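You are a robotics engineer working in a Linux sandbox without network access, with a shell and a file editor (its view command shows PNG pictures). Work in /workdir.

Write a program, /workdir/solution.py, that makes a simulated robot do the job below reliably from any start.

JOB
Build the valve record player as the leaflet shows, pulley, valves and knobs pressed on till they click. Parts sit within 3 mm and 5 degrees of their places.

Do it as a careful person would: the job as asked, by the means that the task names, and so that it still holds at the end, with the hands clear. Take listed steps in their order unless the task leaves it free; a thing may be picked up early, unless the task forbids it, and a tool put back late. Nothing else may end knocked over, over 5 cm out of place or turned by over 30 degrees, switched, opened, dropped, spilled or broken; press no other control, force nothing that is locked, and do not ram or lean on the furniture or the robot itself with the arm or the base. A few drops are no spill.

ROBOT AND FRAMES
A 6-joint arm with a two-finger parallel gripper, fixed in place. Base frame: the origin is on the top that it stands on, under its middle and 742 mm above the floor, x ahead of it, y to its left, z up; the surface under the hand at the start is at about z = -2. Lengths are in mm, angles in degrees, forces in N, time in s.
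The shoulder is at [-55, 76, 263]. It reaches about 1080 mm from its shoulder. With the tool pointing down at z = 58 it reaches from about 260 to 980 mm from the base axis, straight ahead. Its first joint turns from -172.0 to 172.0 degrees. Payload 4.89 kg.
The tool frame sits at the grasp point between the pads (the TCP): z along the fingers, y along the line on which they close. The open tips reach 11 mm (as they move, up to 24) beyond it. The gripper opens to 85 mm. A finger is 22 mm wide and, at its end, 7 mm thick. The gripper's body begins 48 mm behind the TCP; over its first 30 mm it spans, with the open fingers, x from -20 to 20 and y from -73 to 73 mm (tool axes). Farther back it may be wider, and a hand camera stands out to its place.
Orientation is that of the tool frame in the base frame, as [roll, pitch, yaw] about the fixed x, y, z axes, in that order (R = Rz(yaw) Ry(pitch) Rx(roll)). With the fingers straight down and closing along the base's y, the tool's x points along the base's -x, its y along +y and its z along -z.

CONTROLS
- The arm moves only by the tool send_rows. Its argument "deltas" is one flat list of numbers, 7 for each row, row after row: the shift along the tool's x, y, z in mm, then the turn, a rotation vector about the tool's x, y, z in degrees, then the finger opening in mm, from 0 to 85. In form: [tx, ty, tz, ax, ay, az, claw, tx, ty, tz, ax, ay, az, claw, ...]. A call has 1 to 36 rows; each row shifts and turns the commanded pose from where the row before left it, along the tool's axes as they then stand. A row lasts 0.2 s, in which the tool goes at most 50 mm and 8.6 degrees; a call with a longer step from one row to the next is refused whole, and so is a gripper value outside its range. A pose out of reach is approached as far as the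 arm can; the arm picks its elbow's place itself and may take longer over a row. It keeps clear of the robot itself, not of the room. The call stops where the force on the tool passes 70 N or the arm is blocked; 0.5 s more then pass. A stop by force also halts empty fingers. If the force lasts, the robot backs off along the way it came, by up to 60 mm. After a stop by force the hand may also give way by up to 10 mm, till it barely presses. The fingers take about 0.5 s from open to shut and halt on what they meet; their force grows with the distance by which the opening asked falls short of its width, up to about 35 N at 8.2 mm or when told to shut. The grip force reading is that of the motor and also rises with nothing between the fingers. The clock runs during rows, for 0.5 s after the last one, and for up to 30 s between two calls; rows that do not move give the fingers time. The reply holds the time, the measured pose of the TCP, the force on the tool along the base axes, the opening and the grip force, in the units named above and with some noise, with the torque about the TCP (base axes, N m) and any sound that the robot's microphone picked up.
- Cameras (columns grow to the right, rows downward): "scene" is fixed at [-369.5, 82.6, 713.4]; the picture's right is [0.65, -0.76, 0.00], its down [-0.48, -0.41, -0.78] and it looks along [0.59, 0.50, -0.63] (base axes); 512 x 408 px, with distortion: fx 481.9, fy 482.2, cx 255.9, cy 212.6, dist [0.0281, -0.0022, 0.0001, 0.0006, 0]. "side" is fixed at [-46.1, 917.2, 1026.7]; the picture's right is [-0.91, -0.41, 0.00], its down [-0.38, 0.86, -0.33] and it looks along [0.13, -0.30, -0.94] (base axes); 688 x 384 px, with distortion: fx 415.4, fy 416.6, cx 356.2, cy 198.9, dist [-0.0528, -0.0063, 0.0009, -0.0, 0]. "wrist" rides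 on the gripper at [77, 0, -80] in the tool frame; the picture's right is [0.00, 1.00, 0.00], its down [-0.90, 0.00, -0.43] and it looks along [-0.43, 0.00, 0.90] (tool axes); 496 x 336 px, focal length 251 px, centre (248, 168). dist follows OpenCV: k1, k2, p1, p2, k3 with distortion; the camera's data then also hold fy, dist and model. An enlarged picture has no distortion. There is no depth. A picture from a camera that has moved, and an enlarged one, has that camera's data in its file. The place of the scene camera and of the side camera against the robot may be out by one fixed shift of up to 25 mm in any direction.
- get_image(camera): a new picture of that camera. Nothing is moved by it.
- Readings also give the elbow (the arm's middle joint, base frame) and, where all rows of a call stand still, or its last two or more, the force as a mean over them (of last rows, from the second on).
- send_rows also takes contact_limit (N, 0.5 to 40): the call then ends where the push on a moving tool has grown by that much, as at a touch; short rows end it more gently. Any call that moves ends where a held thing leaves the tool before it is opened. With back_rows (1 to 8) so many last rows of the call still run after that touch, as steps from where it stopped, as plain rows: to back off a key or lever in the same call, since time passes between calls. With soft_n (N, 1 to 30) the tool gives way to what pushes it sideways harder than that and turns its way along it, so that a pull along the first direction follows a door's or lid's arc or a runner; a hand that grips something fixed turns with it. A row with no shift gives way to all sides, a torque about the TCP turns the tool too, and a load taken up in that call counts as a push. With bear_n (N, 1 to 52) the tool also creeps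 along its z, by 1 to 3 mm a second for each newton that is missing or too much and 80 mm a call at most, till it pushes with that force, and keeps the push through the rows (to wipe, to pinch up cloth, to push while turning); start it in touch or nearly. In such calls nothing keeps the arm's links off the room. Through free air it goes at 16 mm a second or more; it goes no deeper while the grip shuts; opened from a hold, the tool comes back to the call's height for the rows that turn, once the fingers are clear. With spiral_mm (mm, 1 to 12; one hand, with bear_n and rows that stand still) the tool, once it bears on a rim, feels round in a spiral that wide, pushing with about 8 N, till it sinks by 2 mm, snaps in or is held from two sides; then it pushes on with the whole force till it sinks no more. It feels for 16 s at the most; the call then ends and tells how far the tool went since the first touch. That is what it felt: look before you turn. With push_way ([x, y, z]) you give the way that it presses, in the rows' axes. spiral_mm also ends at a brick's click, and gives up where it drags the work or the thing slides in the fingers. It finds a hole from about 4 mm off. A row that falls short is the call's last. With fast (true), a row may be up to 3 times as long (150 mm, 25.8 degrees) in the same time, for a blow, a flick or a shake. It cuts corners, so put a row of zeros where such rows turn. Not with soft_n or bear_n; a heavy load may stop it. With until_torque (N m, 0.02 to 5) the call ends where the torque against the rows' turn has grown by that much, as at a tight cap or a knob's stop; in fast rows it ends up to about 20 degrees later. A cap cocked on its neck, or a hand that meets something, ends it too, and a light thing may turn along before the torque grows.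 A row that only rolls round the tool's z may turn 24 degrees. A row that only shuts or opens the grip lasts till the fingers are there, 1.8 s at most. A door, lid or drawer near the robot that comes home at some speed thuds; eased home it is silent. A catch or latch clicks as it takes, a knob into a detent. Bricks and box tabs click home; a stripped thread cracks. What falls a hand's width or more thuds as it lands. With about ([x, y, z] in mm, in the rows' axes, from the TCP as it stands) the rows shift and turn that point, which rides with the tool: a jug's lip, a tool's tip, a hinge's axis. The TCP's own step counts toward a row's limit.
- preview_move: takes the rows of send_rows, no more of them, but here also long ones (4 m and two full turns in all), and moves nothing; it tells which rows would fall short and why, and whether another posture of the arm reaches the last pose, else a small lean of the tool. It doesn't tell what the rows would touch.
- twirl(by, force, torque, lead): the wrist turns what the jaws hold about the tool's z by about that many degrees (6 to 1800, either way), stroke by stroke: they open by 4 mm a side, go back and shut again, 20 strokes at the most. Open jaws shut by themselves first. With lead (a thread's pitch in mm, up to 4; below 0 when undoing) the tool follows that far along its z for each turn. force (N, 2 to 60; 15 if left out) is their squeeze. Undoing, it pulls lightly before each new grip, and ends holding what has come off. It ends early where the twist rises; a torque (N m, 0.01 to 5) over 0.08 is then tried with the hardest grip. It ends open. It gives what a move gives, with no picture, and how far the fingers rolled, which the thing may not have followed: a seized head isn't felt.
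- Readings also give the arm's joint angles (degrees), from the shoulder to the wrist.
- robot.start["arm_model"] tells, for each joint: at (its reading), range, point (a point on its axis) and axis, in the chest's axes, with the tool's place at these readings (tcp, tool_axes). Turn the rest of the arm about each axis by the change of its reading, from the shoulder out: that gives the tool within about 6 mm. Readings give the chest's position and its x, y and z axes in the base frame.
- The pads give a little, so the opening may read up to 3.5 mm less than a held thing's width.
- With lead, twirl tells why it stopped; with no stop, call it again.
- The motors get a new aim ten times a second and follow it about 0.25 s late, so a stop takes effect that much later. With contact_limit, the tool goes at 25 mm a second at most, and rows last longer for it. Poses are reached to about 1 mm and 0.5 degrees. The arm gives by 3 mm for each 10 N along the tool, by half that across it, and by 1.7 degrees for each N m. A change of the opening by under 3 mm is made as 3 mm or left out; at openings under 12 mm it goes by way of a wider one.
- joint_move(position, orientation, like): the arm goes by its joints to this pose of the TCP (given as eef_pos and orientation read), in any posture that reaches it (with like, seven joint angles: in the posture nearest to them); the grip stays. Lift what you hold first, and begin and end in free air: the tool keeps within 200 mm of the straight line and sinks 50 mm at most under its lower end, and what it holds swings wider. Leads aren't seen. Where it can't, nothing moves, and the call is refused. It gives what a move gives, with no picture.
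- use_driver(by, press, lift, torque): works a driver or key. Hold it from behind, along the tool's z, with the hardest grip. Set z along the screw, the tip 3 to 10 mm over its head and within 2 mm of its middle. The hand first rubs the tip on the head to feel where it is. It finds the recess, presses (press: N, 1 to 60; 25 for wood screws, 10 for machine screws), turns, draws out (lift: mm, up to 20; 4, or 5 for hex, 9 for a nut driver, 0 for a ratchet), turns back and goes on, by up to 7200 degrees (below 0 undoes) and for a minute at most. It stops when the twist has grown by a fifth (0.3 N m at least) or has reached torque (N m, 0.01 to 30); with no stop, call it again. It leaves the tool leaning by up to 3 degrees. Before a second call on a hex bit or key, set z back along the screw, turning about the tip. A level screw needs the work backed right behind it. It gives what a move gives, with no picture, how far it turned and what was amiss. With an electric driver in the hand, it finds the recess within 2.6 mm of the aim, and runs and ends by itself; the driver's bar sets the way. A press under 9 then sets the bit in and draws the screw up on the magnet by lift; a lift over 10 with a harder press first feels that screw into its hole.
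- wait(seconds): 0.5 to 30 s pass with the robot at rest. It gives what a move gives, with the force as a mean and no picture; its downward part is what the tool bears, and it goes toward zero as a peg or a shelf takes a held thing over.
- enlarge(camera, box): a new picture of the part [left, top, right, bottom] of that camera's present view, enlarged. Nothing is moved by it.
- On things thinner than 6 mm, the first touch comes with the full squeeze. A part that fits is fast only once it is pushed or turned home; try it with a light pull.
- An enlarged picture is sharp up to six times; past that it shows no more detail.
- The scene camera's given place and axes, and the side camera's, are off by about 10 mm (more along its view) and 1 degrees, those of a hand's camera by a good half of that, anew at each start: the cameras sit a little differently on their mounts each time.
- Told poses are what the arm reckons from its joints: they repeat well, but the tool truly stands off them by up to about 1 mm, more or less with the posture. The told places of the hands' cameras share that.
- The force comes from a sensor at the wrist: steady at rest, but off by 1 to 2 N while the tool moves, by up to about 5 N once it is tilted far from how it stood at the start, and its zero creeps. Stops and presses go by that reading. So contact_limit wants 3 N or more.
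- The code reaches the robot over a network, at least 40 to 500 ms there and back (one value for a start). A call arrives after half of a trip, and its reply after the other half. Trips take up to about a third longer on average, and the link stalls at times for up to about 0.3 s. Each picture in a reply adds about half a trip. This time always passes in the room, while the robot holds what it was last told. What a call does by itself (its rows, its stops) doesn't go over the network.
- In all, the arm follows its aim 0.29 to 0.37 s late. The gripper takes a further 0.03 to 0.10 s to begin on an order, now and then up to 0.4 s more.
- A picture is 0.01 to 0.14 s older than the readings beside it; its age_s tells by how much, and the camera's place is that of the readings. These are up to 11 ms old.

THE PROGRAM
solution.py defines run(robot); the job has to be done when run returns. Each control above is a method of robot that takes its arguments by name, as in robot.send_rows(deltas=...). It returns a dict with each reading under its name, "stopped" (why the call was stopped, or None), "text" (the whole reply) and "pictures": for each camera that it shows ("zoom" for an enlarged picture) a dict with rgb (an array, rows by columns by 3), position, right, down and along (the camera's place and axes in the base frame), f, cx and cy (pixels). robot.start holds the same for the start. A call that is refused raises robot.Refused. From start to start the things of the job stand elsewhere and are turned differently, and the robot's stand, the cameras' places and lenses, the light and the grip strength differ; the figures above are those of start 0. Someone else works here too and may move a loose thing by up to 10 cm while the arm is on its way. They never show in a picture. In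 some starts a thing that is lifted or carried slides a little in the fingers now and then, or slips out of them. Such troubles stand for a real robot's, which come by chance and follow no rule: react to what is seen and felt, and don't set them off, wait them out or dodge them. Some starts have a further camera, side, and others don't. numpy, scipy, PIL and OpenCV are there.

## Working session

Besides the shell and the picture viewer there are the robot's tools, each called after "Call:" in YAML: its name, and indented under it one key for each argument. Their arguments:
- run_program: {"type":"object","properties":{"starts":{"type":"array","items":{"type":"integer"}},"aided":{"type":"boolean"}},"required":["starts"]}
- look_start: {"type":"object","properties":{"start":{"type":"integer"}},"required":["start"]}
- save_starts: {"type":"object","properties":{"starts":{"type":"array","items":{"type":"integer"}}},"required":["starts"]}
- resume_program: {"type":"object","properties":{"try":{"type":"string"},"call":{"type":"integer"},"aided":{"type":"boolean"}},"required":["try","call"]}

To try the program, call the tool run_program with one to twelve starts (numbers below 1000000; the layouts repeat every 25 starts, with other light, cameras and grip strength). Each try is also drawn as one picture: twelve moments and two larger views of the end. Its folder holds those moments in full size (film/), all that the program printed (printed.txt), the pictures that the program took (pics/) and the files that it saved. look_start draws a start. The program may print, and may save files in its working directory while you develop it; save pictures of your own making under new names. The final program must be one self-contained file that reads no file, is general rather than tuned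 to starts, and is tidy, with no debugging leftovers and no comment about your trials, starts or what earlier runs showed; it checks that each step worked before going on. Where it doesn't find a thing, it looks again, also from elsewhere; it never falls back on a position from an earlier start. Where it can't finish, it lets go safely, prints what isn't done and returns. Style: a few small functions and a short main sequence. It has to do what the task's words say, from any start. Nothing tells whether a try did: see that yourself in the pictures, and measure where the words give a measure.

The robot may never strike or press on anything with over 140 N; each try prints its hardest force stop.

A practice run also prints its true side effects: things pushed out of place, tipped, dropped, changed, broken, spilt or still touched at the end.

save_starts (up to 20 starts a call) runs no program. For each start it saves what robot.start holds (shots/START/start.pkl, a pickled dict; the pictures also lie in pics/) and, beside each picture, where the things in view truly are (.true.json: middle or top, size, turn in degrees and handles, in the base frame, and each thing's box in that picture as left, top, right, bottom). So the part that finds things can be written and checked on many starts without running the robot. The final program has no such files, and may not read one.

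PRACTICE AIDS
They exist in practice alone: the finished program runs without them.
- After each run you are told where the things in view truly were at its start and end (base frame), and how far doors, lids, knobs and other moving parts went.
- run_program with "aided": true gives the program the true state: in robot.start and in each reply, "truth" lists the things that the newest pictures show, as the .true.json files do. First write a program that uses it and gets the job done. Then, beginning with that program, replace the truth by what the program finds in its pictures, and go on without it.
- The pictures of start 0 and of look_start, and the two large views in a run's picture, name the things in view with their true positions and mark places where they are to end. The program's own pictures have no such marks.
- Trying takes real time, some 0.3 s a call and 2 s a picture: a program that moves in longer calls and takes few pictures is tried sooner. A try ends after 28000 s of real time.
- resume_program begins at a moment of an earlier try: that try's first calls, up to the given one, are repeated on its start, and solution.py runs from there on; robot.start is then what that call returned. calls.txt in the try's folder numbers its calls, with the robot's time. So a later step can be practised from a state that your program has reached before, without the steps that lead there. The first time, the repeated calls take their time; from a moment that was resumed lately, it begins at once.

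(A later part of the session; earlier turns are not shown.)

```bash
cd /workdir && cat src/e_hand.py src/f_bench.py
```

```text
# ---------------------------------------------------------------- the arm

def pointing_down(side, lean=0.0):
    """The hand pointing down with its camera towards the heading side, leant over to that side."""
    return turn(side * Z) @ turn(lean * Y) @ turn(180 * X)


def lean_and_side(pose):
    lean = swing(-Z, pose[:3, 2])
    return lean, heading((turn(-lean) @ pose)[:3, 0])


def tip_reach(opening):
    return np.sqrt(57.15 ** 2 - (opening / 2 - 6) ** 2) - 33.15


@lru_cache(None)
def hand_solids(opening):
    half, tip = opening / 2, tip_reach(opening)
    link = np.array([0, 34 - opening / 2.9, -12 - opening / 4 - tip])
    solids = [Box((-20, 20), (-40, 40), (-100, -48)), Lathe((40, -200), (40, -96)),
              Box((62, 98), (-16, 16), (-120, -88)), Box((-57, -30), (-18, 18), (-125, -83))]
    for side in np.eye(4), turn(180 * Z):
        solids += [Box((-11, 11), (half, half + 7), (tip - 38, tip), side),
                   Box((-8, 8), (half, half + 11), (tip - 13, tip - 5), side),
                   Box((-8, 8), (half, half + 14), (tip - 44, tip - 12), side),
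                   Box((-20, 20), (half, half + 15), (-50, tip - 39), side),
                   Box((-14, 14), (half, half + 31), (tip - 58, tip - 43), side),
                   Box((-14, 14), (-7, 7), (0, norm(link) + 7),
                       side @ shift(0, half + 24, tip - 51) @ turn(swing(Z, link)))]
    return solids


def hand_skin(opening):
    return skin(*hand_solids(min(round(opening), 85)))


def hand_is_clear(pose, opening, bodies, spare=1.2):
    """Whether the fingertips keep this far from the bodies, and the rest of the hand a little farther."""
    points = hand_skin(opening)
    margins = spare + np.minimum(0.07 * (points[:, 2].max() - points[:, 2]), 4)
    return (gaps(bodies, carry(pose, points), spare + 5) > margins).all()


def between(start, goal, pitch=45.0, spin=0):
    """Poses from start to goal, a row apart; spin adds whole turns about the tool's axis."""
    leans, sides = zip(lean_and_side(start), lean_and_side(goal))
    twist = wrap(sides[1] - sides[0]) + 360 * spin
    count = int(max(norm(place(goal) - place(start)) / pitch, (abs(twist) + norm(leans[1] - leans[0])) / 8.4)) + 1
    return [shift(place(start) * (1 - t) + place(goal) * t) @ turn(leans[0] * (1 - t) + leans[1] * t)
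            @ pointing_down(sides[0] + t * twist) for t in np.arange(1, count + 1) / count]


def rows_through(poses, claws):
    steps = [inv(a) @ b for a, b in zip(poses, poses[1:])]
    return [float(x) for step, claw in zip(steps, np.broadcast_to(claws, len(steps)))
            for x in (*place(step), *turn_of(step), claw)]


class Arm:
    """pose is where the hand is, aimed where it was told to be."""

    def __init__(self, robot):
        self.robot, self.claw, self.mount, self.clicked = robot, 85.0, np.eye(4), False
        self.read(robot.start)
        self.model = {key: np.array(value, float) for key, value in robot.start["arm_model"].items()}
        self.model["range"][5] = -155, 155  # bent farther, the hand meets the forearm
        self.chest = shift(robot.start["chest position"])
        self.lens = View(robot.start["pictures"]["wrist"])
        self.eye = inv(self.pose) @ self.lens.told

    def read(self, reply, aimed=None):
        """Takes in a reply; tells whether its call ran to the end."""
        rotation = Rotation.from_euler("xyz", reply["orientation"], degrees=True)
        self.pose = shift(reply["eef_pos"]) @ turn(rotation.as_rotvec(degrees=True))
        self.joints, self.opening = np.array(reply["joint angles"]), reply["opening"]
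        self.force = np.array(reply.get("mean force", reply["wrist_force"]))
        self.clicked |= bool(re.search("heard.*(click|snap)", reply["text"]))
        ran = not reply["stopped"] and "out of reach" not in reply["text"]
        self.aimed = aimed if ran and aimed is not None else self.pose
        log_reply(self, reply)  # DBG
        return ran

    def links(self, joints):
        """The tool's pose and the joints' places and axes at these joint angles."""
        model, pose, points, axes = self.model, self.chest, [], []
        for point, axis, angle in zip(model["point"], model["axis"], joints - model["at"]):
            points.append(carry(pose, point))
            axes.append(pose[:3, :3] @ axis)
            pose = pose @ shift(point) @ turn(axis * angle) @ shift(-point)
        tool = shift(model["tcp"])
        tool[:3, :3] = model["tool_axes"].T
        return pose @ tool, np.array(points), np.array(axes)

    def solve(self, goal, joints):
        """The joint angles near the given ones that reach the goal, or None."""
        for _ in range(25):
            pose, points, axes = self.links(joints)
            miss = np.r_[place(goal) - place(pose), 5 * turn_of(goal @ inv(pose))]
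            if norm(miss) < 1:
                return joints
            slopes = np.c_[np.radians(np.cross(axes, place(pose) - points)), 5 * axes]
            step = np.linalg.solve(slopes @ slopes.T + 0.02 * np.eye(len(joints)), slopes @ miss)
            joints = joints + step * min(1, 25 / np.abs(step).max())
        return None

    def limb_points(self, joints):
        """Points along the middle of the forearm and the wrist."""
        pose, points, axes = self.links(joints)
        wrist = carry(pose, -242 * Z)
        ends = [(points[3], points[4]), (points[4] + 20 * axes[4], points[5]), (points[5] + 20 * axes[5], wrist),
                (carry(pose, -265 * Z), carry(pose, -200 * Z))]
        return np.concatenate([np.linspace(a, b, 6) for a, b in ends])

    def can_follow(self, poses, bodies, reserve):
        """Whether the arm gets through the poses, clear of the bodies and itself, with a reserve in its joints."""
        joints, limbs = self.joints, []
        low = np.minimum(self.model["range"][:, 0] + reserve, joints - 1)
        high = np.maximum(self.model["range"][:, 1] - 2, joints + 1)
        for pose in poses:
            before, joints = joints, self.solve(pose, joints)
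            if joints is None or np.abs(joints - before).max() > 35 or (joints < low).any() or (joints > high).any():
                return False
            limbs.append(self.limb_points(joints))
        if gaps(bodies, np.array(limbs), 60.0).min() < 52:
            return False
        some = poses[::-(len(poses) // 35 + 1)][::-1] + [raised(poses[-1], -1.4 * reserve)]
        try:
            return not self.robot.preview_move(deltas=rows_through([self.aimed] + some, self.claw)).get("would fall short")
        except self.robot.Refused:
            return False

    def follow(self, poses, claws=None, **options):
        """Sends the poses as rows; tells whether all of them ran."""
        rows = rows_through([self.aimed] + poses, self.claw if claws is None else claws)
        self.claw, aimed = rows[-1], None if "bear_n" in options else poses[-1]
        return all(self.read(self.robot.send_rows(deltas=rows[first:first + 7 * 36], **options), aimed)
                   for first in range(0, len(rows), 7 * 36))

    def move(self, goal, pitch=20.0, **options):
        return self.follow(between(self.aimed, goal, pitch) + [goal], **options)

    def grip(self, opening):
        self.follow([self.aimed] * 2, np.clip(opening, 0, 85))

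    def jump(self, goal, joints):
        angles = Rotation.from_matrix(goal[:3, :3]).as_euler("xyz", degrees=True)
        reply = self.robot.joint_move(position=place(goal).tolist(), orientation=angles.tolist(), like=joints.tolist())
        if not self.read(reply, goal):
            raise Trouble("the hand was stopped on its way")

    def aim(self, goal):
        """Goes to a pose close by, through free air, as exactly as the arm can."""
        self.jump(goal, self.joints)
        for _ in range(3):
            miss = place(goal) - place(self.pose)
            if norm(miss[:2]) > 0.4:
                self.move(shift(0.5 * miss) @ self.aimed)
        say("      aim", place(goal) - place(self.pose))  # DBG

    def bend(self, joints):
        """Turns the joints evenly to these angles."""
        for step in np.linspace(self.joints, joints, 6)[1:]:
            self.jump(self.links(step)[0], step)

    def picture(self, point=None, size=None):
        """A view from the hand's camera, enlarged to what lies within size of the point."""
        height, width = self.lens.rgb.shape[:2]
        middle = half = np.array([width, height]) / 2
        if point is not None:
            self.lens.pose = self.pose @ self.eye @ self.mount
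            half = middle * np.clip(size * self.lens.scale(point) / middle[1], 1 / 6, 1)
            middle = np.clip(self.lens.pixels(point), half, 2 * middle - half)
        reply = self.robot.enlarge(camera="wrist", box=np.r_[middle - half, middle + half].tolist())
        _STATE["truth"] = reply.get("truth", [])  # DBG
        return View(reply["pictures"]["zoom"], self.mount, posed(hand_solids(round(self.opening))[4:], self.pose))

    def facing(self, point, side, slant, distance, aside=0):
        """The pose from which the camera sees the point from the heading side, slant off the vertical."""
        sight = (turn(12 * X) @ turn(aside * Y))[:3, 2] * distance
        return shift(point) @ pointing_down(side, slant - 13.4) @ shift(-carry(self.eye, sight))


# ---------------------------------------------------------------- the bench

class Bench:
    """What is known of the work place, and moves that keep clear of it."""

    FLOOR = 100  # no loose part stands higher than this

    def __init__(self, robot):
        self.arm = Arm(robot)
        self.kit = None
        self.poses = {}         # where each part was last seen
        self.load = None        # the held part and its pose in the tool frame
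        self.clicked = set()    # the parts that have been pressed home
        self.failures = []      # the hand's poses when a step went wrong

    @property
    def front(self):
        return heading(-self.kit[:3, 1])

    def bodies(self, without=None):
        parts = [body for part, pose in self.poses.items() if part is not without for body in posed(part.solids, pose)]
        return posed(FIXTURES, self.kit) + parts

    def seat(self, part):
        """Where a part belongs; it follows the part that carries it."""
        carrier = part.carrier
        seat = self.kit @ part.seat
        if carrier is None or not self.is_seated(carrier):
            return seat
        return shift((place(self.poses[carrier] @ inv(carrier.seat) @ part.seat) - place(seat)) * [1, 1, 0]) @ seat

    def is_seated(self, part, slack=2):
        if part not in self.poses:
            return False
        off = inv(self.seat(part)) @ self.poses[part]
        yaw = wrap(heading(off[:3, 0]) * 360 / part.period) * part.period / 360
        return norm(place(off)) < slack and tilt(off) < 2 * slack and (part.period < 180 or abs(yaw) < 3)

    def route(self, goal, headroom=0, reserve=3):
        """Poses that take the hand up, across and down to the goal, clear of everything, or None."""
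        arm, bodies = self.arm, self.bodies()
        points = hand_skin(arm.opening)
        if self.load:
            points = np.r_[points, carry(self.load[1], skin(*self.load[0].solids))]
        twist = wrap(lean_and_side(goal)[1] - lean_and_side(arm.pose)[1])
        for spin in 0, -np.sign(twist):
            for floor in self.kit[2, 3] + self.FLOOR + headroom + np.array([0, 25, 60, 120, 200]):
                up, over = (raised(end, max(floor - carry(end, points)[:, 2].min(), 0)) for end in (arm.pose, goal))
                if all(gaps(bodies, carry(pose, points)).min() > 8 for pose in between(up, over, 20, spin)):
                    path = between(arm.pose, up, 20) + [up] + between(up, over, 30 if self.load else 45, spin)
                    path += [over] + between(over, goal, 20) + [goal]
                    if arm.can_follow(path, bodies, reserve):
                        return path
                    break
        return None

    def travel(self, goal):
        path = self.route(goal)
        if path is None:
            raise Trouble("the hand has no way there")
        if not self.arm.follow(path):
            raise Trouble("the hand was stopped, or lost what it held")

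    def look(self, point, size, side=0, slant=5, distance=220, aside=0):
        """A view of the point, from the given side (counted from the front) or the nearest one possible."""
        for farther, lower, other in product((0, 70), (0, 15, 30), (0, 45, 90, -45, 135, 180)):
            pose = self.arm.facing(point, self.front + side + other, slant + lower, distance + farther, aside)
            if hand_is_clear(pose, self.arm.opening, self.bodies(), 12) and (path := self.route(pose, reserve=12)):
                if self.arm.follow(path):
                    return self.arm.picture(point, size)
        raise Trouble("there is no place to look from")


# Point in the kit frame, size, side, slant, distance and angle off the camera's axis.
SURVEY = [((150, 40, 50), 90, 0, 5, 300, 0), ((150, 40, 50), 70, -50, 10, 210, 0), ((150, 40, 50), 60, 0, 42, 230, 0),
          ((150, 40, 50), 65, 0, 13, 240, 32), ((150, 40, 50), 65, 0, 13, 240, -32), ((150, 40, 50), 65, 70, -10, 210, 0),
          ((150, 40, 50), 65, 90, 42, 230, 0), ((150, 40, 50), 65, 160, 10, 230, 0), ((-55, 55, 50), 75, 40, 20, 210, 0)]


def glimpse_kit(bench):
    """Finds the kit roughly, first with the fixed cameras, then from above."""
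    arm = bench.arm
    fixed = [spot_kit(View(picture)) for name, picture in arm.robot.start["pictures"].items() if name != "wrist"]
    for (bench.kit, _), side in product(sorted(fixed, key=lambda found: -found[1]), (0, 60)):
        kit, score = spot_kit(bench.look(carry(bench.kit, (-20, -50, 45)), 999, side, 0, 400))
        say("kit", score)  # DBG
        if score > 0.45:
            return kit
    raise Trouble("the kit is not to be seen")


def sighting(view, pose):
    """Points on the plinth's fittings, with the pixels where a fit to this view has them."""
    points, pixels, _ = view.outline(posed(FITTINGS, pose))
    return view, carry(inv(pose), points[::8]), pixels[::8]


def adjust(bench, sightings):
    """Sets the kit's pose and the camera's mount so that all views agree on the plinth's fittings."""
    def misses(x):
        for view, *_ in sightings:
            view.pose = view.told @ nudge(np.eye(4), x[:6])
        kit = nudge(bench.kit, np.r_[x[6:9], 0, 0, x[9]])
        off = [(view.pixels(carry(kit, points)) - seen) / np.sqrt(len(seen)) for view, points, seen in sightings]
        return np.r_[np.concatenate(off).ravel(), x[:3] / 20, x[3:6] / 3]

    x = least_squares(misses, np.zeros(10)).x
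    say("adjust", x, norm(misses(x)[:-6]) / np.sqrt(len(sightings)))  # DBG
    misses(x)
    bench.arm.mount, bench.kit = nudge(np.eye(4), x[:6]), nudge(bench.kit, np.r_[x[6:9], 0, 0, x[9]])


def match_fittings(bench, view, point, rough):
    """The kit's pose from one view of the fittings round a point, and the share of their edges."""
    yaws, heights, radius = (np.arange(-9, 10, 1.5), range(-18, 19, 6), 32) if rough else ([0], (-4, 0, 4), 12)
    guesses = [raised(bench.kit, height) @ shift(point) @ turn(yaw * Z) @ inv(shift(point))
               for yaw, height in product(yaws, heights)]
    return match(FITTINGS, guesses, [view], radius, (9, 9, 5, 0.5, 0.5, 2))


def find_kit(bench):
    """Measures the kit's pose, and with it how the camera sits on the hand."""
    bench.kit, sightings = glimpse_kit(bench), []
    for point, *stance in 2 * SURVEY:
        if len(sightings) < len(SURVEY):
            view = bench.look(carry(bench.kit, point), *stance)
            pose, share = match_fittings(bench, view, point, rough=len(sightings) < 3)
            show("survey", view, FITTINGS, pose, share)  # DBG
            if share > 0.65:
                sightings.append(sighting(view, pose))
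                adjust(bench, sightings)
    if len(sightings) < 6:
        raise Trouble("the plinth is not to be made out")
    for _ in range(2):
        adjust(bench, [sighting(view, refine(FITTINGS, bench.kit, [view], (0.5, 0.5, 0.1, 0.02, 0.02, 0.3))[0])
                       for view, *_ in sightings])
    keep("calibration", bench.kit, bench.arm.mount)  # DBG
```

```bash
cd /workdir && cat src/h_plan.py
```

```text
# ---------------------------------------------------------------- choosing a grip

SPREAD, RELEASE = 14, 7  # how much wider than a part the fingers open to take it and to leave it


@dataclass
class Plan:
    grasp: np.ndarray   # the tool's pose in the part's frame
    width: float
    target: np.ndarray  # where the part is to go
    depth: float        # the way that it slides into that place
    short: float        # the last bit of that way, which it has to slide by itself


def rolls(step):
    return np.array([turn(angle * Z) for angle in range(0, 360, step)])


@lru_cache(None)
def grasps(part):
    """All ways to hold a part: their costs, tool poses and widths."""
    found = []
    pitches = [*range(-170, 181, 10), -15, -5, 5, 15]
    for (rank, (low, high, width)), pitch, past in product(enumerate(part.holds), pitches, (0, 3, 6)):
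        stretch = np.outer(np.arange(low + 0.25, high, 0.5), Z)
        for height in np.arange(low - 10.5, high, 2) + 11 * abs(np.sin(np.radians(pitch))):
            tips = shift(-np.sign(pitch) * past, 0, height) @ pointing_down(0, pitch)
            x, _, z = carry(inv(tips), stretch).T
            touch = 0.5 * ((np.abs(x) < 9) & (z < 0) & (z > -18)).sum()
            if touch >= 4.5 and (pitch or not past):
                cost = 3 * rank + 60 / touch + norm(carry(tips, -9 * Z) - part.middle) / 30
                found.append((cost, tips @ shift(0, 0, -tip_reach(width)), width))
    length = 2 * part.middle[2]
    for aside, way in product((0, -4, 4), (90, -90)) if part.size < 35 else ():
        endwise = shift(part.middle) @ turn(way * X) @ pointing_down(0) @ shift(aside, 0, 3 - tip_reach(length))
        found.append((20 + abs(aside), endwise, length))
    ways = {REST: rolls(180) @ turn(90 * Z), TONE_ARM: rolls(180)}.get(part, rolls(15))
    found = [(cost, way @ tool, width) for way in ways for cost, tool, width in found]
    for along, roll, side in product((28, 50, 72), rolls(4), (0, 180)) if part is TONE_ARM else ():
        across = TUBE.at @ shift(0, 0, along) @ roll @ turn(-90 * Y) @ pointing_down(side)
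        found.append((12 + along / 15, across @ shift(0, 0, 3 - tip_reach(7)), 7))
    return tuple(map(np.array, zip(*found)))


def awkwardness(bench, poses):
    """The cost of a hand's poses: none if upright, with the camera to the front, and unlike any that failed."""
    lean = np.degrees(np.arccos(np.clip(-poses[..., 2, 2], -1, 1)))
    side = wrap(heading([poses[..., 0, 0], poses[..., 1, 0]]) - bench.front)
    cost = np.where(lean > 61, np.inf, (lean / 14) ** 2 + lean / 8 + np.abs(side - 5) / 60)
    for failed in bench.failures:
        alike = (poses[..., :3, :3] * failed[:3, :3]).sum(-2).clip(0) ** [8, 8, 100]
        cost += 2 * alike.sum(-1) * (norm(poses[..., :3, 3] - place(failed), axis=-1) < 25)
    return cost


def room_test(bench, part):
    """A test of whether the hand can come down to a pose and work its fingers there."""
    others, known = bench.bodies(without=part), {}

    def has_room(tool, width, extra):
        exact, rough = (width, *tool.round(1).flat), (*tool[:3, :3].round(1).flat, *(place(tool) // 50))
        if exact not in known and known.get(rough, True):
            known[exact] = all(hand_is_clear(raised(tool, height), width + more, others)
                               for height, more in ((0, 0), (0, extra), (12, extra), (30, extra)))
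            if known[exact] and rough not in known:
                known[rough] = bench.route(tool, 2 * part.middle[2], 12) is not None
        return known.get(exact) and known[rough]

    return has_room


def choose(bench, part, targets, depth):
    """The least awkward plan that takes a part from where it lies to one of the targets, or None."""
    pose, has_room = bench.poses[part], room_test(bench, part)
    shorts = [short for short in (0, 3, 6, 9) if short <= depth / 2 and not (short and part.clicks)]
    taking, tools, widths = grasps(part)
    taking = taking + awkwardness(bench, pose @ tools)
    options = [(cost + awkwardness(bench, targets @ grasp), grasp, width)
               for cost, grasp, width in zip(taking, tools, widths) if cost < np.inf]
    best, least = None, np.inf
    for costs, grasp, width in sorted(options, key=lambda option: option[0].min()):
        fits = (gaps(posed(part.solids, pose), carry(raised(pose @ grasp, height), hand_skin(width + more))).min() > 0.2
                for height, more in ((0, 2), (10, SPREAD - 4), (25, SPREAD - 4)))
        if costs.min() < least and has_room(pose @ grasp, width, SPREAD) and all(fits):
            for short, k in product(shorts, costs.argsort()):
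                if costs[k] + short < least and has_room(raised(targets[k] @ grasp, short), width, RELEASE):
                    best, least = Plan(grasp, width, targets[k], depth, short), costs[k] + short - 0.3
    if best: say("plan", part.name, "cost %.1f" % least, "w", best.width, "tip", carry(best.grasp, tip_reach(best.width) * Z), "short", best.short, *[(round(float(norm(lean_and_side(p)[0]))), round(float(wrap(lean_and_side(p)[1] - bench.front)))) for p in (pose @ best.grasp, best.target @ best.grasp)], "depth", depth, "tilt", round(tilt(best.target)))  # DBG
    return best


def plan_seating(bench, part):
    return choose(bench, part, bench.seat(part) @ rolls(part.period), part.depth)


def open_spot(bench, part):
    """A free place on the table, in front of the kit."""
    spots = carry(bench.kit, [(x, -305, GROUND[0].high[2]) for x in (60, -40, 160)])
    return max(spots, key=lambda spot: gaps(bench.bodies(without=part)[len(FIXTURES):], spot[None], 120.0)[0])


def grasps_from_above(bench, part):
    """Ways for an upright hand to close along or across a part as it lies: costs, tool poses and widths."""
    pose = bench.poses[part]
    axis = bench.front if abs(pose[2, 2]) > 0.98 else heading(pose[:3, 2])
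    for side, skew, aside, deep in product(range(0, 360, 90), range(-12, 13, 3), range(-9, 10), (5, 3, 1, -2)):
        tips = shift(carry(pose, part.middle)) @ pointing_down(axis + side + skew) @ shift(aside, 0, deep)
        x, y, z = carry(inv(tips) @ pose, part.points).T
        held = y[(np.abs(x) < 11) & (z < 0)]
        if len(held) and np.ptp(held) < 75:
            tool = tips @ shift(0, (held.min() + held.max()) / 2, -tip_reach(np.ptp(held)))
            yield awkwardness(bench, tool) + abs(skew) / 3 + abs(aside) / 3 - deep, tool, np.ptp(held)


def plan_fishing_out(bench, part):
    """A plan to lift a part out of a tight place, such as the gap between plinth and tray."""
    pose, others, spot = bench.poses[part], bench.bodies(without=part), open_spot(bench, part)
    ways = [(cost - 1.5 * spare, tool, width, spare) for cost, tool, width in grasps_from_above(bench, part)
            for spare in (1, 0, -1)]
    for _, tool, width, spare in sorted(ways, key=lambda way: way[0]):
        if all(hand_is_clear(tool, width + more, others, spare) for more in (SPREAD, 0)) and bench.route(tool):
            say("plan fishing", spare, width, carry(inv(bench.kit) @ tool, tip_reach(width) * Z), wrap(lean_and_side(tool)[1] - bench.front))  # DBG
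            return Plan(inv(pose) @ tool, width, laid(part, pose, spot, spot[2]), 0, 0)
    raise Trouble(f"the {part.name} lies where the hand cannot take it")


def plan_laying_out(bench, part):
    """A plan to lay a part out in the open, where the hand can get a better grip on it."""
    lying = min(range(45, 100), key=lambda lean: -carry(turn(lean * X), part.points - part.middle)[:, 2].min())
    spot, ways = open_spot(bench, part), [(0, (90,), 0), (lying, (0, 180), 0)]
    if part is TONE_ARM:  # let go at such a lean, it rolls on towards upright
        ways = [(lean, (90, -90), 5 * bool(lean)) for lean in (0, 28, -28, 116, -116)]
    for lean, yaws, drop in ways:
        targets = [laid(part, turn((bench.front + yaw) * Z) @ turn(lean * X) @ roll, spot, spot[2] + drop)
                   for yaw, roll in product(yaws, rolls(part.period))]
        if plan := choose(bench, part, np.array(targets), 0):
            return plan
    return plan_fishing_out(bench, part)
```

```bash
cd /workdir && cat src/i_steps.py src/z_main.py src/a_zdebug.py
```

```text
# ---------------------------------------------------------------- taking and placing

def close_up(bench, part, pose):
    return bench.arm.picture(carry(pose, part.middle), part.size + 6)


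def take(bench, part, plan):
    """Grips the part, after a last look at it from just above."""
    arm, tips = bench.arm, tip_reach(plan.width) * Z
    goal = bench.poses[part] @ plan.grasp
    height = carry(bench.poses[part], part.points)[:, 2].max() - carry(goal, tips)[2] + 8
    arm.grip(plan.width + SPREAD)
    bench.travel(raised(goal, height + 15))
    if not confirm(bench, part, close_up(bench, part, bench.poses[part])):
        raise Trouble(f"the {part.name} has been moved")
    goal = bench.poses[part] @ plan.grasp
    arm.jump(raised(goal, height), arm.joints)
    arm.move(goal, 5, contact_limit=12)
    if norm(place(goal) - place(arm.pose)) > 2:
        raise Trouble(f"something keeps the fingers from the {part.name}")
    arm.aim(goal)
    arm.grip(plan.width - 9)
    if not -3 < arm.opening - plan.width < 1.5:
        raise Trouble(f"the fingers missed the {part.name}")
    bench.load = part, inv(arm.pose) @ raised(bench.poses.pop(part), -0.4)
    bench.clicked.discard(part)


def see_load(bench):
    """Measures how the held part sits in the fingers; it may have slid."""
    part, pose = bench.load
    tool = bench.arm.pose
    view = close_up(bench, part, tool @ pose).within(tool)
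    found, share = match(part.solids, [pose], [view], 2.4, (1, 1, 0.1, 0.2, 0.5, 2))
    say("   in hand", place(found) - place(pose), turn_of(found @ inv(pose)), share, "true", true_off(part, tool @ pose, tool))  # DBG
    if share < 0.7 or norm(place(found - pose)) > 1:
        pads = shift((tip_reach(bench.arm.opening) - 8) * Z)
        guesses = [shift(place(found - pose) * Y - slide * tool[2, :3]) @ pads @ turn(lean * Y) @ inv(pads) @ pose
                   for slide in np.arange(-4.5, 13, 1.5) for lean in (0, -5, 5, -10, 10)]
        slid = match(part.solids, guesses, [view], 0.8, (0.2, 0.5, 2, 0.3, 3, 2))
        if slid[1] > share + 0.07:
            found, share = slid
            say("   SLID", place(found) - place(pose), turn_of(found @ inv(pose)), share)  # DBG
    show("held " + part.name, view.within(inv(tool)), part.solids, tool @ found, share)  # DBG
    if share < 0.7 * SURE:
        raise Trouble(f"the {part.name} has slipped")
    bench.load = part, found


def see_target(bench, plan):
    """Measures a place on the plinth anew from just above it, as the arm's errors differ with its posture."""
    part, hold = bench.load
    view = bench.arm.picture(carry(plan.target, plan.depth * Z), 25)
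    kit, share = refine(FITTINGS, bench.kit, [view], (1, 1, 0.01, 1e-3, 1e-3, 1e-3), posed(part.solids, bench.arm.pose @ hold))
    say("   target", place(kit - bench.kit), share)  # DBG
    if share > 0.6:
        plan.target = shift(place(kit - bench.kit)) @ plan.target


def feel_in(bench, plan, spiral):
    """Starts the held part into its place, feeling round in a spiral that wide; tells whether it went in."""
    arm, goal = bench.arm, plan.target @ inv(bench.load[1])
    arm.aim(raised(goal, plan.depth + 2))
    if spiral:
        arm.follow([arm.aimed] * 8, bear_n=10, spiral_mm=spiral, push_way=(-arm.pose[2, :3]).tolist())
    elif plan.depth:
        arm.move(raised(arm.aimed, -7), 1.5)
    say("   entered", plan.depth - (arm.pose - goal)[2, 3], arm.force, "spiral", spiral)  # DBG
    return not plan.depth or (arm.pose - goal)[2, 3] < plan.depth - 2


def bear_down(arm, goal, most):
    """Pushes down, harder step by step, till there is a click, the force is reached or the goal is passed."""
    for _ in range(16):
        if not arm.clicked and arm.force[2] < most and (arm.pose - goal)[2, 3] > -1.8:
            arm.move(raised(arm.aimed, -3))
    say("   pressed", int(arm.clicked), most, arm.force, (arm.pose - goal)[:3, 3])  # DBG


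def put(bench, plan):
    """Brings the held part over its place, feels it in and lets go."""
    arm, part = bench.arm, bench.load[0]
    bench.travel(raised(plan.target @ inv(bench.load[1]), plan.depth + 18))
    above, arm.clicked = arm.aimed, False
    if plan.depth and not part.carrier:
        see_target(bench, plan)
    for spiral in 0, 3, 5:
        see_load(bench)
        if feel_in(bench, plan, spiral):
            break
        arm.move(above)
    else:
        raise Trouble(f"the {part.name} does not go in")
    goal = plan.target @ inv(bench.load[1])
    arm.move(raised(arm.aimed, plan.short - 0.7 - (arm.aimed - goal)[2, 3]), 3, contact_limit=25)
    say("   left", (arm.pose - goal)[:3, 3], arm.force)  # DBG
    if plan.depth and part.clicks:
        bear_down(arm, goal, 25)
    arm.move(arm.pose)
    arm.grip(plan.width + RELEASE)
    bench.poses[part], bench.load = plan.target, None
    if not plan.depth:
        arm.move(arm.aimed @ shift(0, 0, -12), 3)
    arm.move(raised(arm.aimed, 2 * part.middle[2] + 10))
    if arm.clicked:
        bench.clicked.add(part)


def press(bench, part):
    """Presses on the part's top with the shut fingertips, till it clicks or is firm at its full depth."""
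    arm = bench.arm
    top = shift(carry(bench.seat(part), 2 * part.middle) + tip_reach(0) * Z) @ pointing_down(bench.front)
    lean_log(bench, part, "before")  # DBG
    arm.grip(0)
    bench.travel(raised(top, 14))
    arm.aim(raised(top, 8))
    arm.clicked = False
    arm.move(raised(arm.aimed, -12), 1, contact_limit=4)
    bear_down(arm, top, 54)
    if arm.clicked or (arm.force[2] > 50 and (arm.pose - top)[2, 3] < -0.2):
        bench.clicked.add(part)
        bench.poses[part] = bench.seat(part)
    arm.move(raised(top, 25))
    arm.grip(40)
    lean_log(bench, part, "after")  # DBG


def let_go(bench):
    """Sets down in the open what the hand still holds, frees it and lifts the hand."""
    arm = bench.arm
    by_hole = bench.load and bench.load[0] is RECORD and arm.claw > 0
    if bench.load:
        part, hold = bench.load
        if by_hole or arm.opening - arm.claw > 1.5:
            way = open_spot(bench, part) + 30 * Z - carry(arm.pose @ hold, part.middle)
            bench.travel(shift(way + part.size * Z) @ arm.pose)
            arm.move(raised(arm.aimed, -part.size - 30), 3, contact_limit=5)
        pose = arm.pose @ hold
        middle = carry(pose, part.middle)
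        bench.poses[part], bench.load = laid(part, pose, middle, ground_under(bench, middle, 1).max()), None
    arm.grip(13 if by_hole else arm.opening + RELEASE)
    arm.move(raised(arm.aimed, 40))


# ---------------------------------------------------------------- the job

def is_on_its_catch(bench, part):
    return part.clicks and bench.is_seated(part, 6.5)


def is_done(bench, part):
    return is_on_its_catch(bench, part) and part in bench.clicked if part.clicks else bench.is_seated(part)


def lay_out(bench, part):
    plan = plan_laying_out(bench, part)
    take(bench, part, plan)
    put(bench, plan)


def advance(bench, part):
    """Takes a part as far towards sitting in its place as one grip allows."""
    if not is_on_its_catch(bench, part):
        plan = plan_seating(bench, part) or plan_laying_out(bench, part)
        take(bench, part, plan)
        if part is PLATTER:  # it is heavy, so it goes between the record and the tone arm, not over them
            bench.travel(shift(carry(bench.kit, (-150, -110, 100)) - place(plan.target)) @ plan.target @ plan.grasp)
        put(bench, plan)
    if is_on_its_catch(bench, part) and part not in bench.clicked:
        press(bench, part)


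def advance_record(bench, part):
    if bench.is_seated(part, 21):
        slide_record(bench)
    elif not confirm(bench, part, bench.look(place(bench.poses[part]), 95, 60, 20, 300)):
        raise Trouble("the record has been moved")
    elif way_in := choose_spread(bench):
        carry_record_by_hole(bench, *way_in)
    else:
        with wrist_turned_over(bench):
            take_record(bench)
            put_record(bench)


def square_rest(bench):
    """The tone arm may drag its rest round; if so, the fingers turn the rest back by its cheeks."""
    arm, seat = bench.arm, bench.seat(REST)
    guesses = [seat @ turn(yaw * Z) for yaw in range(-24, 25, 3)]
    for _ in range(4):
        view = bench.look(carry(seat, 55 * Z), 22, 0, 10, 200)
        bench.poses[REST], _ = match(REST.solids[1:], guesses, [view], 2, (*STANDING[:5], 30), bench.bodies(without=REST))
        show("rest", view, REST.solids, bench.poses[REST], _); say("REST yaw", heading((inv(seat) @ bench.poses[REST])[:3, 0]), "true", *[wrap(t["yaw"] - heading(seat[:3, 0])) for t in _STATE["truth"] if t["name"] == "arm rest"])  # DBG
        if bench.is_seated(REST):
            return
        cheeks = bench.poses[REST] @ shift(0, 0, 53 + tip_reach(18)) @ pointing_down(-90)
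        arm.grip(30)
        bench.travel(raised(cheeks, 20))
        arm.aim(cheeks)
        arm.grip(14)
        arm.move(arm.aimed @ turn(turn_of(inv(seat) @ bench.poses[REST]) * Z))
        arm.grip(26)
    raise Trouble("the arm rest is askew")


def attempt(bench, part, step):
    """Tries a step, then sees where the part is."""
    say("STEP", part.name)  # DBG
    try:
        step(bench, part)
        if confirm(bench, part, close_up(bench, part, bench.poses[part])) and is_done(bench, part):
            return
    except (Trouble, bench.arm.robot.Refused) as trouble:
        print(f"Setback with the {part.name}: {trouble}.")
        say("TROUBLE", trouble)  # DBG
        bench.failures.append(bench.arm.pose)
        let_go(bench)
    say("SEARCH", part.name)  # DBG
    search(bench, part, bench.poses.pop(part))


def gets_boxed_in(bench, part):
    """Whether a stray part could not be taken straight to its place when its turn has come."""
    later = copy(bench)
    later.poses = bench.poses | {other: bench.kit @ other.seat for other in PARTS[:PARTS.index(part)]}
    return norm(place(bench.poses[part] - bench.kit @ part.home)) > 10 and not plan_seating(later, part)


def build(bench):
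    find_kit(bench)
    take_stock(bench)
    for part, _ in product(PARTS, range(2)):
        if gets_boxed_in(bench, part):
            attempt(bench, part, lay_out)
    for part, tries in product(PARTS, range(13)):
        if not is_done(bench, part):
            if tries == 12:
                raise Trouble(f"the {part.name} will not go home")
            attempt(bench, part, advance_record if part is RECORD else advance)
    square_rest(bench)


def run(robot):
    bench = Bench(robot)
    try:
        build(bench)
        print("The record player is built.")
    except (Trouble, robot.Refused) as trouble:
        print(f"Stopped: {trouble}. Not done: {', '.join(p.name for p in PARTS if not is_done(bench, p))}.")
        with suppress(Trouble, robot.Refused):
            let_go(bench)
    bench.arm.move(raised(bench.arm.aimed, 100))


import pickle as _pickle, time as _time  # DBG
np.set_printoptions(suppress=True, precision=2, linewidth=200)  # DBG
_STATE = dict(t=0.0, n=0, t0=_time.time())  # DBG
def say(*a):  # DBG
    with open("log.txt", "a") as f: print("%6.1f" % _STATE["t"], *[round(float(x), 2) if isinstance(x, (float, np.floating)) else x for x in a], file=f)  # DBG
def keep(*a):  # DBG
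    with open("keep.pkl", "ab") as f: _pickle.dump((_STATE["t"],) + a, f)  # DBG
def log_reply(arm, reply):  # DBG
    _STATE["t"] = reply["time_s"]; _STATE["arm"] = arm  # DBG
    known = ("time_s", "eef_pos", "orientation", "wrist_force", "torque", "opening", "gripper_force", "joint angles", "elbow", "chest", "mean force", "joints allow", "stopped")  # DBG
    extra = [l for l in reply["text"].split("\n") if not l.startswith(known)]  # DBG
    say("    .", place(arm.pose), arm.force, arm.opening, reply["gripper_force"], reply["stopped"] or "", *extra)  # DBG
def show(label, view, solids, pose, share):  # DBG
    _STATE["n"] += 1; arm = _STATE["arm"]  # DBG
    im = np.clip(view.rgb, 0, 255).astype(np.uint8).copy()  # DBG
    if pose is not None:  # DBG
        for p in view.outline(posed(solids, pose))[1]: cv2.circle(im, tuple(np.round(p * 16).astype(int).tolist()), 10, (0, 255, 0), -1, cv2.LINE_AA, 4)  # DBG
    cv2.putText(im, "%d %s %.2f" % (_STATE["n"], label, share), (4, 326), 0, 0.8, (255, 255, 0), 2)  # DBG
    cv2.imwrite("o%03d.jpg" % _STATE["n"], im[..., ::-1])  # DBG
    keep("view", _STATE["n"], label, view.rgb.astype(np.uint8), view.told, view.pose, view.f, view.centre, arm.pose, arm.opening, pose, share)  # DBG
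    say("  view", _STATE["n"], label, share, "real", round(_time.time() - _STATE["t0"]))  # DBG
def snap(arm):  # DBG
    r = arm.robot.get_image(camera="wrist"); show("wrist", View(r["pictures"]["wrist"], arm.mount), None, None, 0)  # DBG
    for t in r.get("truth", []):  # DBG
        if t["name"] == "vinyl single": say("   TRUE record", t["centre"], "in hand", carry(inv(arm.pose), t["centre"]))  # DBG
def true_off(part, pose, frame):  # DBG
    c = carry(pose, (part.points.min(0) + part.points.max(0)) / 2); ts = [t for t in _STATE.get("truth", []) if t["name"] == part.name.replace("record", "vinyl single").replace("vinyl single w", "record w")]  # DBG
    if ts: t = min(ts, key=lambda t: norm(t["centre"] - c)); return "(%.1f %.1f %.1f) tilt %s" % (*(frame[:3, :3].T @ (t["centre"] - c)), t["tilt"])  # DBG
def lean_log(bench, part, when):  # DBG
    _STATE["truth"] = bench.arm.robot.get_image(camera="wrist").get("truth", []); say("   LEAN", when, part.name, true_off(part, bench.seat(part), bench.kit))  # DBG
```

```bash
cd /workdir && cat src/c_vision.py src/d_kitfind.py src/g_search.py
```

```text
# ---------------------------------------------------------------- pictures

class View:
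    """A picture with its camera; mount corrects the camera's told pose, screens stand in its way."""

    def __init__(self, picture, mount=np.eye(4), screens=()):
        axes = np.array([picture[k] for k in ("right", "down", "along")]).T
        self.told = shift(picture["position"]) @ turn(turn_of(axes))
        self.pose = self.told @ mount
        self.f = picture["f"]
        self.centre = np.array([picture["cx"], picture["cy"]]) - 0.5
        self.rgb = np.asarray(picture["rgb"], np.float32)
        self.tone = cv2.GaussianBlur(np.sqrt(self.rgb + 12), (0, 0), 0.8)
        self.screens = list(screens)

    def within(self, frame):
        """The same view, described in another frame."""
        view = copy(self)
        view.pose = inv(frame) @ self.pose
        view.screens = [(solid, inv(frame) @ pose) for solid, pose in self.screens]
        return view

    def pixels(self, points):
        q = carry(inv(self.pose), points)
        return q[..., :2] / np.maximum(q[..., 2:], 1) * self.f + self.centre

    def on_level(self, pixel, z):
        ray = self.pose[:3, :3] @ np.r_[(pixel - self.centre) / self.f, 1]
        return place(self.pose) + ray * (z - self.pose[2, 3]) / min(ray[2], -0.05)

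    def scale(self, point):
        return self.f / max(carry(inv(self.pose), point)[2], 50)

    def shows(self, pixels, margin=3):
        return ((pixels > margin) & (pixels < np.array(self.rgb.shape[1::-1]) - 1 - margin)).all(-1)

    def outline(self, bodies, others=()):
        """The edge points of posed solids that this view should show, with their pixels and normals."""
        eye = place(self.pose)
        pieces = [(carry(at, p), t @ at[:3, :3].T) for s, at in bodies for p, t in s.edges(carry(inv(at), eye))]
        points, tangents = map(np.concatenate, zip(*pieces))
        pixels = self.pixels(points)
        seen = self.shows(pixels)
        if seen.any():
            seen[seen] = in_sight(points[seen], eye, bodies + self.screens + list(others))
        along = unit(self.pixels(points + 0.1 * tangents) - pixels)
        return points[seen], pixels[seen], (along[:, ::-1] * [1, -1])[seen]

    def edge_field(self, blur):
        """The edges' strength (0 to 1) and doubled direction, as two channels."""
        tone = cv2.GaussianBlur(self.tone, (0, 0), blur)
        gx, gy = (cv2.Sobel(tone, -1, *way) * float(np.hypot(blur, 1)) / 8 for way in ((1, 0), (0, 1)))
        xx, xy, yy = (gx * gx).sum(2), (gx * gy).sum(2), (gy * gy).sum(2)
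        return np.dstack([xx - yy, 2 * xy]) / (xx + yy + 0.25)[..., None]

    def nearest_edges(self, pixels, normals, reach):
        """For each pixel: the way along its normal to the likeliest edge, and that edge's weight."""
        steps = np.arange(-np.ceil(reach) - 2, np.ceil(reach) + 3)
        across = pixels[:, None] + steps[:, None] * normals[:, None]
        along = (normals[:, ::-1] * [1, -1])[:, None]
        strip = sum(sample(self.tone, across + k * along) for k in (-1.5, 0, 1.5)) / 3
        slope = norm(strip[:, 2:] - strip[:, :-2], axis=2)
        before, here, after = slope[:, :-2], slope[:, 1:-1], slope[:, 2:]
        ways = steps[2:-2] + np.clip((before - after) / np.minimum(2 * (before + after) - 4 * here, -1e-6), -1, 1)
        weights = ((here >= before) & (here > after)) * here ** 2 / (here ** 2 + 0.4)
        best = np.arange(len(ways)), (weights * np.exp(-(ways / reach) ** 2)).argmax(1)
        return ways[best], weights[best]


def sample(image, pixels):
    return cv2.remap(image, pixels.astype(np.float32), None, cv2.INTER_LINEAR, borderMode=cv2.BORDER_REPLICATE)


def refine(solids, pose, views, play, others=(), reaches=(1.5, 1.0, 0.6, 0.4, 0.3)):
    """Fits a model to the edges in the views. play: how far it may be off, as for nudge.

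    Returns the pose and the share of the model's edges that the pictures confirm."""
    step, share = np.zeros(6), 0.0
    for reach in reaches:
        now, matches = nudge(pose, step), []
        for view in views:
            points, pixels, normals = view.outline(posed(solids, now), others)
            if len(points) >= 10:
                span = max(reach * view.scale(points.mean(0)), 1.5)
                ways, weights = view.nearest_edges(pixels, normals, span)
                matches.append((view, carry(inv(now), points), pixels + ways[:, None] * normals, normals / span, weights))
        if not matches:
            return pose, 0.0

        def misses(step):
            return np.concatenate([((view.pixels(carry(nudge(pose, step), points)) - found) * normals).sum(1)
                                   for view, points, found, normals, _ in matches])

        weights = np.concatenate([match[-1] for match in matches])
        for _ in range(4):
            miss = misses(step)
            slopes = np.array([misses(step + 0.01 * e) - miss for e in np.eye(6)]) / 0.01
            trust = slopes * weights / (1 + (2 * miss) ** 2) ** 2 * 30 / len(miss)
            prior = 1 / np.square(play)
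            step = step - np.linalg.solve(trust @ slopes.T + np.diag(prior), trust @ miss + prior * step)
        share = np.mean(weights * (np.abs(misses(step)) < 0.8))
    return nudge(pose, step), share


def agreement(bodies, view, field, offsets):
    """How well the solids' edges agree with a view's edge field at each of the offsets."""
    points, pixels, normals = view.outline(bodies)
    if len(points) < 10:
        return np.zeros(len(offsets))
    some = slice(None, None, len(points) // 120 + 1)
    middle, (nx, ny) = points.mean(0), normals[some].T
    moves = view.pixels(middle + offsets) - view.pixels(middle)
    moved = pixels[some] + moves[:, None]
    found = sample(field, moved) * view.shows(moved)[..., None]
    return (found[..., 0] * (nx * nx - ny * ny) + found[..., 1] * 2 * nx * ny).mean(1)


def ranked(solids, guesses, views, radius, pitch, heights):
    """The guessed poses, each shifted by up to radius to where it agrees best with the views; the best first."""
    span = np.arange(-radius, radius + 0.01, pitch)
    offsets = np.array(list(product(span, span, heights)))
    fields = [view.edge_field(max(0.6 * pitch * view.scale(place(guesses[0])), 0.7)) for view in views]
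    found = []
    for guess in guesses:
        scores = sum(agreement(posed(solids, guess), *pair, offsets) for pair in zip(views, fields))
        found.append((scores.max(), shift(offsets[scores.argmax()]) @ guess))
    return [pose for _, pose in sorted(found, key=lambda item: -item[0])]


def match(solids, guesses, views, radius, play, others=(), heights=(0,), tries=8):
    """The best fit of a model within radius of any of the guessed poses, and its share of edges."""
    reaches = np.geomspace(max(radius / 5.6, 1), 0.3, 5 if radius < 14 else 8)
    poses = ranked(solids, guesses, views, radius, max(radius / 14, 0.4), heights)[:tries]
    return max((refine(solids, pose, views, play, others, reaches) for pose in poses), key=lambda fit: fit[1])


def likeness(rgb, colour):
    """How like the colour each pixel is, from 0 to 1; brightness counts for little."""
    r, g, b = np.moveaxis(np.log(rgb + 20) - np.log(np.float32(colour) + 20), -1, 0)
    return np.exp(-((r + g + b) / 2.4) ** 2 - ((r - b) / 0.42) ** 2 - ((r - 2 * g + b) / 0.26) ** 2)


def grid(xs, ys, z):
    return np.stack(np.broadcast_arrays(xs[None], ys[:, None], z), -1).astype(float)


def spot_kit(view, pitch=6):
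    """The kit's rough pose from the colours of plinth, record and platter, and how well they match."""
    cells = grid(np.arange(-360, 210, pitch), np.arange(-246, 150, pitch), 45)
    record, platter = (norm((cells - place(part.home))[..., :2], axis=-1) for part in (RECORD, PLATTER))
    patches = [(PLINTH.gap(cells) < 0, WALNUT), ((record > 22) & (record < 42), ORANGE),
               ((record > 50) & (record < 84), BLACK), ((platter > 25) & (platter < 78), SLATE),
               ((platter > 92) & (platter < 114), OAK), ((record > 92) & (record < 114), OAK)]
    maps = [cv2.blur(likeness(view.rgb, colour), (3, 3)) for _, colour in patches]
    span, best = np.arange(-780, 780, pitch), (None, -1)
    for yaw in range(0, 360, 3):
        frame = shift(view.on_level(view.centre, 45) * [1, 1, 0]) @ turn(yaw * Z)
        pixels, scores = view.pixels(carry(frame, grid(span, span, 45))), 1
        for (patch, _), like in zip(patches, maps):
            level = sample(like, pixels) * view.shows(pixels) + 0.01
            scores = scores * cv2.matchTemplate(level, np.float32(patch / patch.sum()), cv2.TM_CCORR)
        _, score, _, corner = cv2.minMaxLoc(scores ** (1 / len(patches)))
        if score > best[1]:
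            best = frame @ shift(*(span[list(corner)] - cells[0, 0, :2]), 0), score
    return best


# ---------------------------------------------------------------- finding parts

SURE = 0.42                             # the share of a part's edges that has to be seen
STANDING = (3, 3, 0.1, 0.1, 0.1, 3)     # the play of a part that rests in a known way
LOOSE = (4, 4, 4, 10, 10, 10)


def ground_under(bench, point, radius):
    """The heights of the surfaces within radius of a point."""
    near = carry(inv(bench.kit), point) + np.r_[circle(radius, 0)[0], [0 * Z]]
    tops = [np.where(box.gap(near * [1, 1, 0] + box.high * Z) <= 0, box.high[2], -99) for box in GROUND]
    if bench.is_seated(PLATTER):
        tops.append(np.where(norm(near[:, :2], axis=1) < 85, RECORD.seat[2, 3], -99))
    return np.unique(np.max(tops, 0)) + bench.kit[2, 3]


def laid(part, attitude, point, level):
    """The part in that attitude, with its middle over the point, resting on the level."""
    return shift(*(point - carry(attitude, part.middle))[:2], level - carry(attitude, part.points)[:, 2].min()) @ attitude


def attitudes(part, pitch):
    """For each tilt, the ways for a part to lie, so close together that its ends lie about pitch apart."""
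    yaws, tilts = np.arange(0, 360, min(np.degrees(pitch / part.size), 20)), (0, 25, 48, 68, 86, 125, 180)
    if part is TONE_ARM:
        tilts = 0, 90, -90, 180
    elif part.size > 50:
        yaws, tilts = range(0, 360, 20), (0, 7, 16, 27, 38, 50)
    return [[turn(yaw * Z) @ turn(lean * X) for yaw in (yaws if lean % 180 or part.period >= 180 else [0])]
            for lean in tilts if lean <= 90 or not part.reversible]


def strange_edges(bench, part, view):
    """The view's edge field without what the known things and the fingers account for."""
    known = np.zeros(view.rgb.shape[:2], np.uint8)
    bodies = bench.bodies(without=part) + posed(FITTINGS + SLOTS, bench.kit)
    for pixel in view.outline(bodies)[1]:
        cv2.circle(known, np.int32(pixel.round()), 3, 1, -1)
    for solid, pose in view.screens + bodies:
        if solid in LEAFLETS or norm(solid.high - solid.low) < 110:
            points = carry(pose @ inv(solid.at), skin(solid))
            points = points[carry(inv(view.pose), points)[:, 2] > 20]
            if len(points):
                hull = np.int32(cv2.convexHull(np.float32(view.pixels(points))))
                cv2.polylines(cv2.fillConvexPoly(known, hull, 1), [hull], True, 1, 5)
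    field = view.edge_field(1.1)
    return field * (norm(field, axis=2) ** 2 * (known == 0))[..., None]


def leads(bench, part, view):
    """Points where an overview shows something like the part, with their scores."""
    field, found = strange_edges(bench, part, view), []
    span = max(part.size, 15) * view.scale(view.on_level(view.centre, 30))
    sums = cv2.GaussianBlur(np.dstack([field, norm(field, axis=2)]), (0, 0), span / 2.5) * span
    energy = sums[..., 2] - norm(sums[..., :2], axis=2)  # straight edges cancel out
    for _ in range(8):
        _, peak, _, pixel = cv2.minMaxLoc(energy)
        if peak < 0.5:
            break
        cv2.circle(energy, pixel, int(1.4 * span), 0, -1)
        level = ground_under(bench, view.on_level(np.array(pixel), 35), 1).max()
        point = view.on_level(np.array(pixel), level + min(part.size, 30) / 1.5)
        offsets = grid(*[np.arange(-18, 19, 1.5) * max(part.size / 50, 1)] * 2, 0).reshape(-1, 3)
        scores = np.array([agreement(posed(part.solids, laid(part, attitude, point, level)), view, field, offsets)
                           for group in attitudes(part, 10) for attitude in group]).max(0)
        found.append((scores.max(), point + offsets[scores.argmax()]))
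    return [(score, point) for score, point in found if score > 0.13 and view.shows(view.pixels(point), 0.4 * span)]


def turned(part, pose, vector):
    """The pose, turned about the part's middle and axes."""
    return pose @ shift(part.middle) @ turn(vector) @ shift(-part.middle)


def credibility(part, pose, others):
    """1 if the part lies on the other bodies with its middle over what bears it; less if it floats or is in them."""
    points = carry(pose, part.points)
    gap = gaps(others, points)
    feet = points[gap < 3] - carry(pose, part.middle)
    if -4 < gap.min() < 3 and (feet @ circle(1, 0)[0].T).max(0).min() > -4:
        return 1
    return 0.75 if gap.min() > -8 else 0.5


def fit_loosely(part, guess, views, others):
    steps = np.array([0, -1, 1]) * min(180 / part.size, 6.5)
    guesses = [turned(part, guess, vector) for vector in product(steps, steps, steps if part.period >= 180 else [0])]
    pose, share = match(part.solids, guesses, views, 7, LOOSE, others, heights=(0, -2, 2, -4), tries=2)
    if tilt(pose) > 90 and part.reversible:
        pose = turned(part, pose, 180 * X)
    return turned(part, pose, swing(Z, pose[2, :3])) if tilt(pose) < 3 else pose, share


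def best_fit(part, groups, views, radius, heights, homes, others):
    """The best fit from any group of guesses. Near its homes a part may stand in a hole."""
    fits = []
    for group in groups:
        for guess in ranked(part.solids, group, views, radius, max(radius / 20, 1.3), heights)[:2]:
            pose, share = fit_loosely(part, guess, views, others)
            at_home = any(norm(place(pose - home)[:2]) < 6 for home in homes)
            fits.append((pose, share if at_home else share * credibility(part, pose, others)))
    return max(fits, key=lambda fit: fit[1])


def examine(bench, part, point):
    """Looks at a point from two sides; returns the part's likeliest pose there and its share of edges."""
    views = [bench.look(point, part.size + 22, side, slant, 200 + part.size) for side, slant in ((0, 8), (80, 25))]
    levels, others = ground_under(bench, point, 15), bench.bodies(without=part)
    homes = [pose for pose in (bench.kit @ part.home, bench.seat(part)) if norm((carry(pose, part.middle) - point)[:2]) < 30]
    groups = [[laid(part, attitude, point, levels[0]) for attitude in group] for group in attitudes(part, 6)]
    groups += [[raised(pose, height) for height in np.arange(0, part.depth + 3, 8)] for pose in homes]
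    heights = np.arange(0, np.ptp(levels) + 10, 4)
    pose, share = best_fit(part, groups, views, max(0.4 * part.size, 26), heights, homes, others)
    for axis in (Y, X, Z, Y, X) if part.period >= 180 else (Y, X, Y):
        if 0.2 < share < 0.72:  # it may lean on something
            groups = [[turned(part, pose, a * axis) for a in angles] for angles in (range(-36, 37, 3), range(45, 316, 9))]
            fit = best_fit(part, groups, views, 13, range(-12, 13, 3), homes, others)
            pose, share = fit if fit[1] > share else (pose, share)
    floating = min(carry(pose, part.points)[:, 2].min() - np.r_[levels, [home[2, 3] for home in homes]], key=abs)
    if -4 < floating < 2:
        pose = refine(part.solids, raised(pose, -floating), views[:1], STANDING, others)[0]
    say("examined", carry(inv(bench.kit) @ pose, part.middle), tilt(pose), floating, share, "true", true_off(part, pose, bench.kit))  # DBG
    for view in views: show("examine " + part.name, view, part.solids, pose, share)  # DBG
    return pose, share


OVERVIEWS = [(250, -190), (250, 50), (0, -190), (0, 50), (-230, -150), (-230, 50), (250, -380), (0, -380)]


def likely_points(bench, part, last):
    """Points where a part may lie: where it was last seen, then what overviews show, the nearest first."""
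    yield last
    near = np.clip(carry(inv(bench.kit), last)[:2], (-230, -380), (280, 60))
    for side, spot in product((0, 90), [near] + sorted(OVERVIEWS, key=lambda spot: norm(spot - near))):
        view = bench.look(carry(bench.kit, (*spot, 10)), 140, side, 5, 380)
        found = sorted(leads(bench, part, view), key=lambda lead: -lead[0])
        show("overview " + part.name, view, None, None, 0); say("leads", [(round(float(s), 2), carry(inv(bench.kit), p).round()) for s, p in found])  # DBG
        yield from (point for _, point in found[:3])


def search(bench, part, last_pose):
    """Finds a part. A poor likeness is trusted only when other places have shown no better one."""
    tried, fits = [], []
    for point in likely_points(bench, part, carry(last_pose, part.middle)):
        if all(norm(point - other) > 10 for other in tried):
            tried.append(point)
            with suppress(Trouble):
                fits.append(examine(bench, part, point))
                middle = carry(fits[-1][0], part.middle)
                if fits[-1][1] > SURE and norm((middle - point)[:2]) > 15:
                    fits.append(examine(bench, part, middle))
                pose, share = max(fits, key=lambda fit: fit[1])
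                if share > max(0.64 - 0.015 * len(fits), SURE):
                    bench.poses[part] = pose
                    return
    raise Trouble(f"the {part.name} is not to be found")


def confirm(bench, part, view, radius=5):
    """Corrects a part's pose from a view; tells whether the part is about where it was thought to be."""
    pose, share = match(part.solids, [bench.poses[part]], [view], radius, STANDING, bench.bodies(without=part))
    show(part.name, view, part.solids, pose, share); say("   off", carry(inv(bench.kit), place(pose)), place(inv(bench.kit) @ pose) - place(inv(bench.kit) @ bench.poses[part]), "true", true_off(part, pose, bench.kit))  # DBG
    if share > SURE:
        bench.poses[part] = pose
    return share > SURE


def take_stock(bench):
    """Sees which parts are where they were packed, and finds the others."""
    bench.poses = {part: bench.kit @ part.home for part in PARTS}
    missing = []
    for spot in (320, -142, 45), (320, -2, 45), (320, 102, 45):
        view = bench.look(carry(bench.kit, spot), 85, 0, 12, 300)
        near = [part for part in PARTS if (np.abs(place(part.home) - spot) < (70, 40, 99)).all()]
        missing += [part for part in near if not confirm(bench, part, view)]
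    for part in missing:
        del bench.poses[part]
    for part in sorted(missing, key=lambda part: -part.size):
        search(bench, part, bench.kit @ part.home)
```

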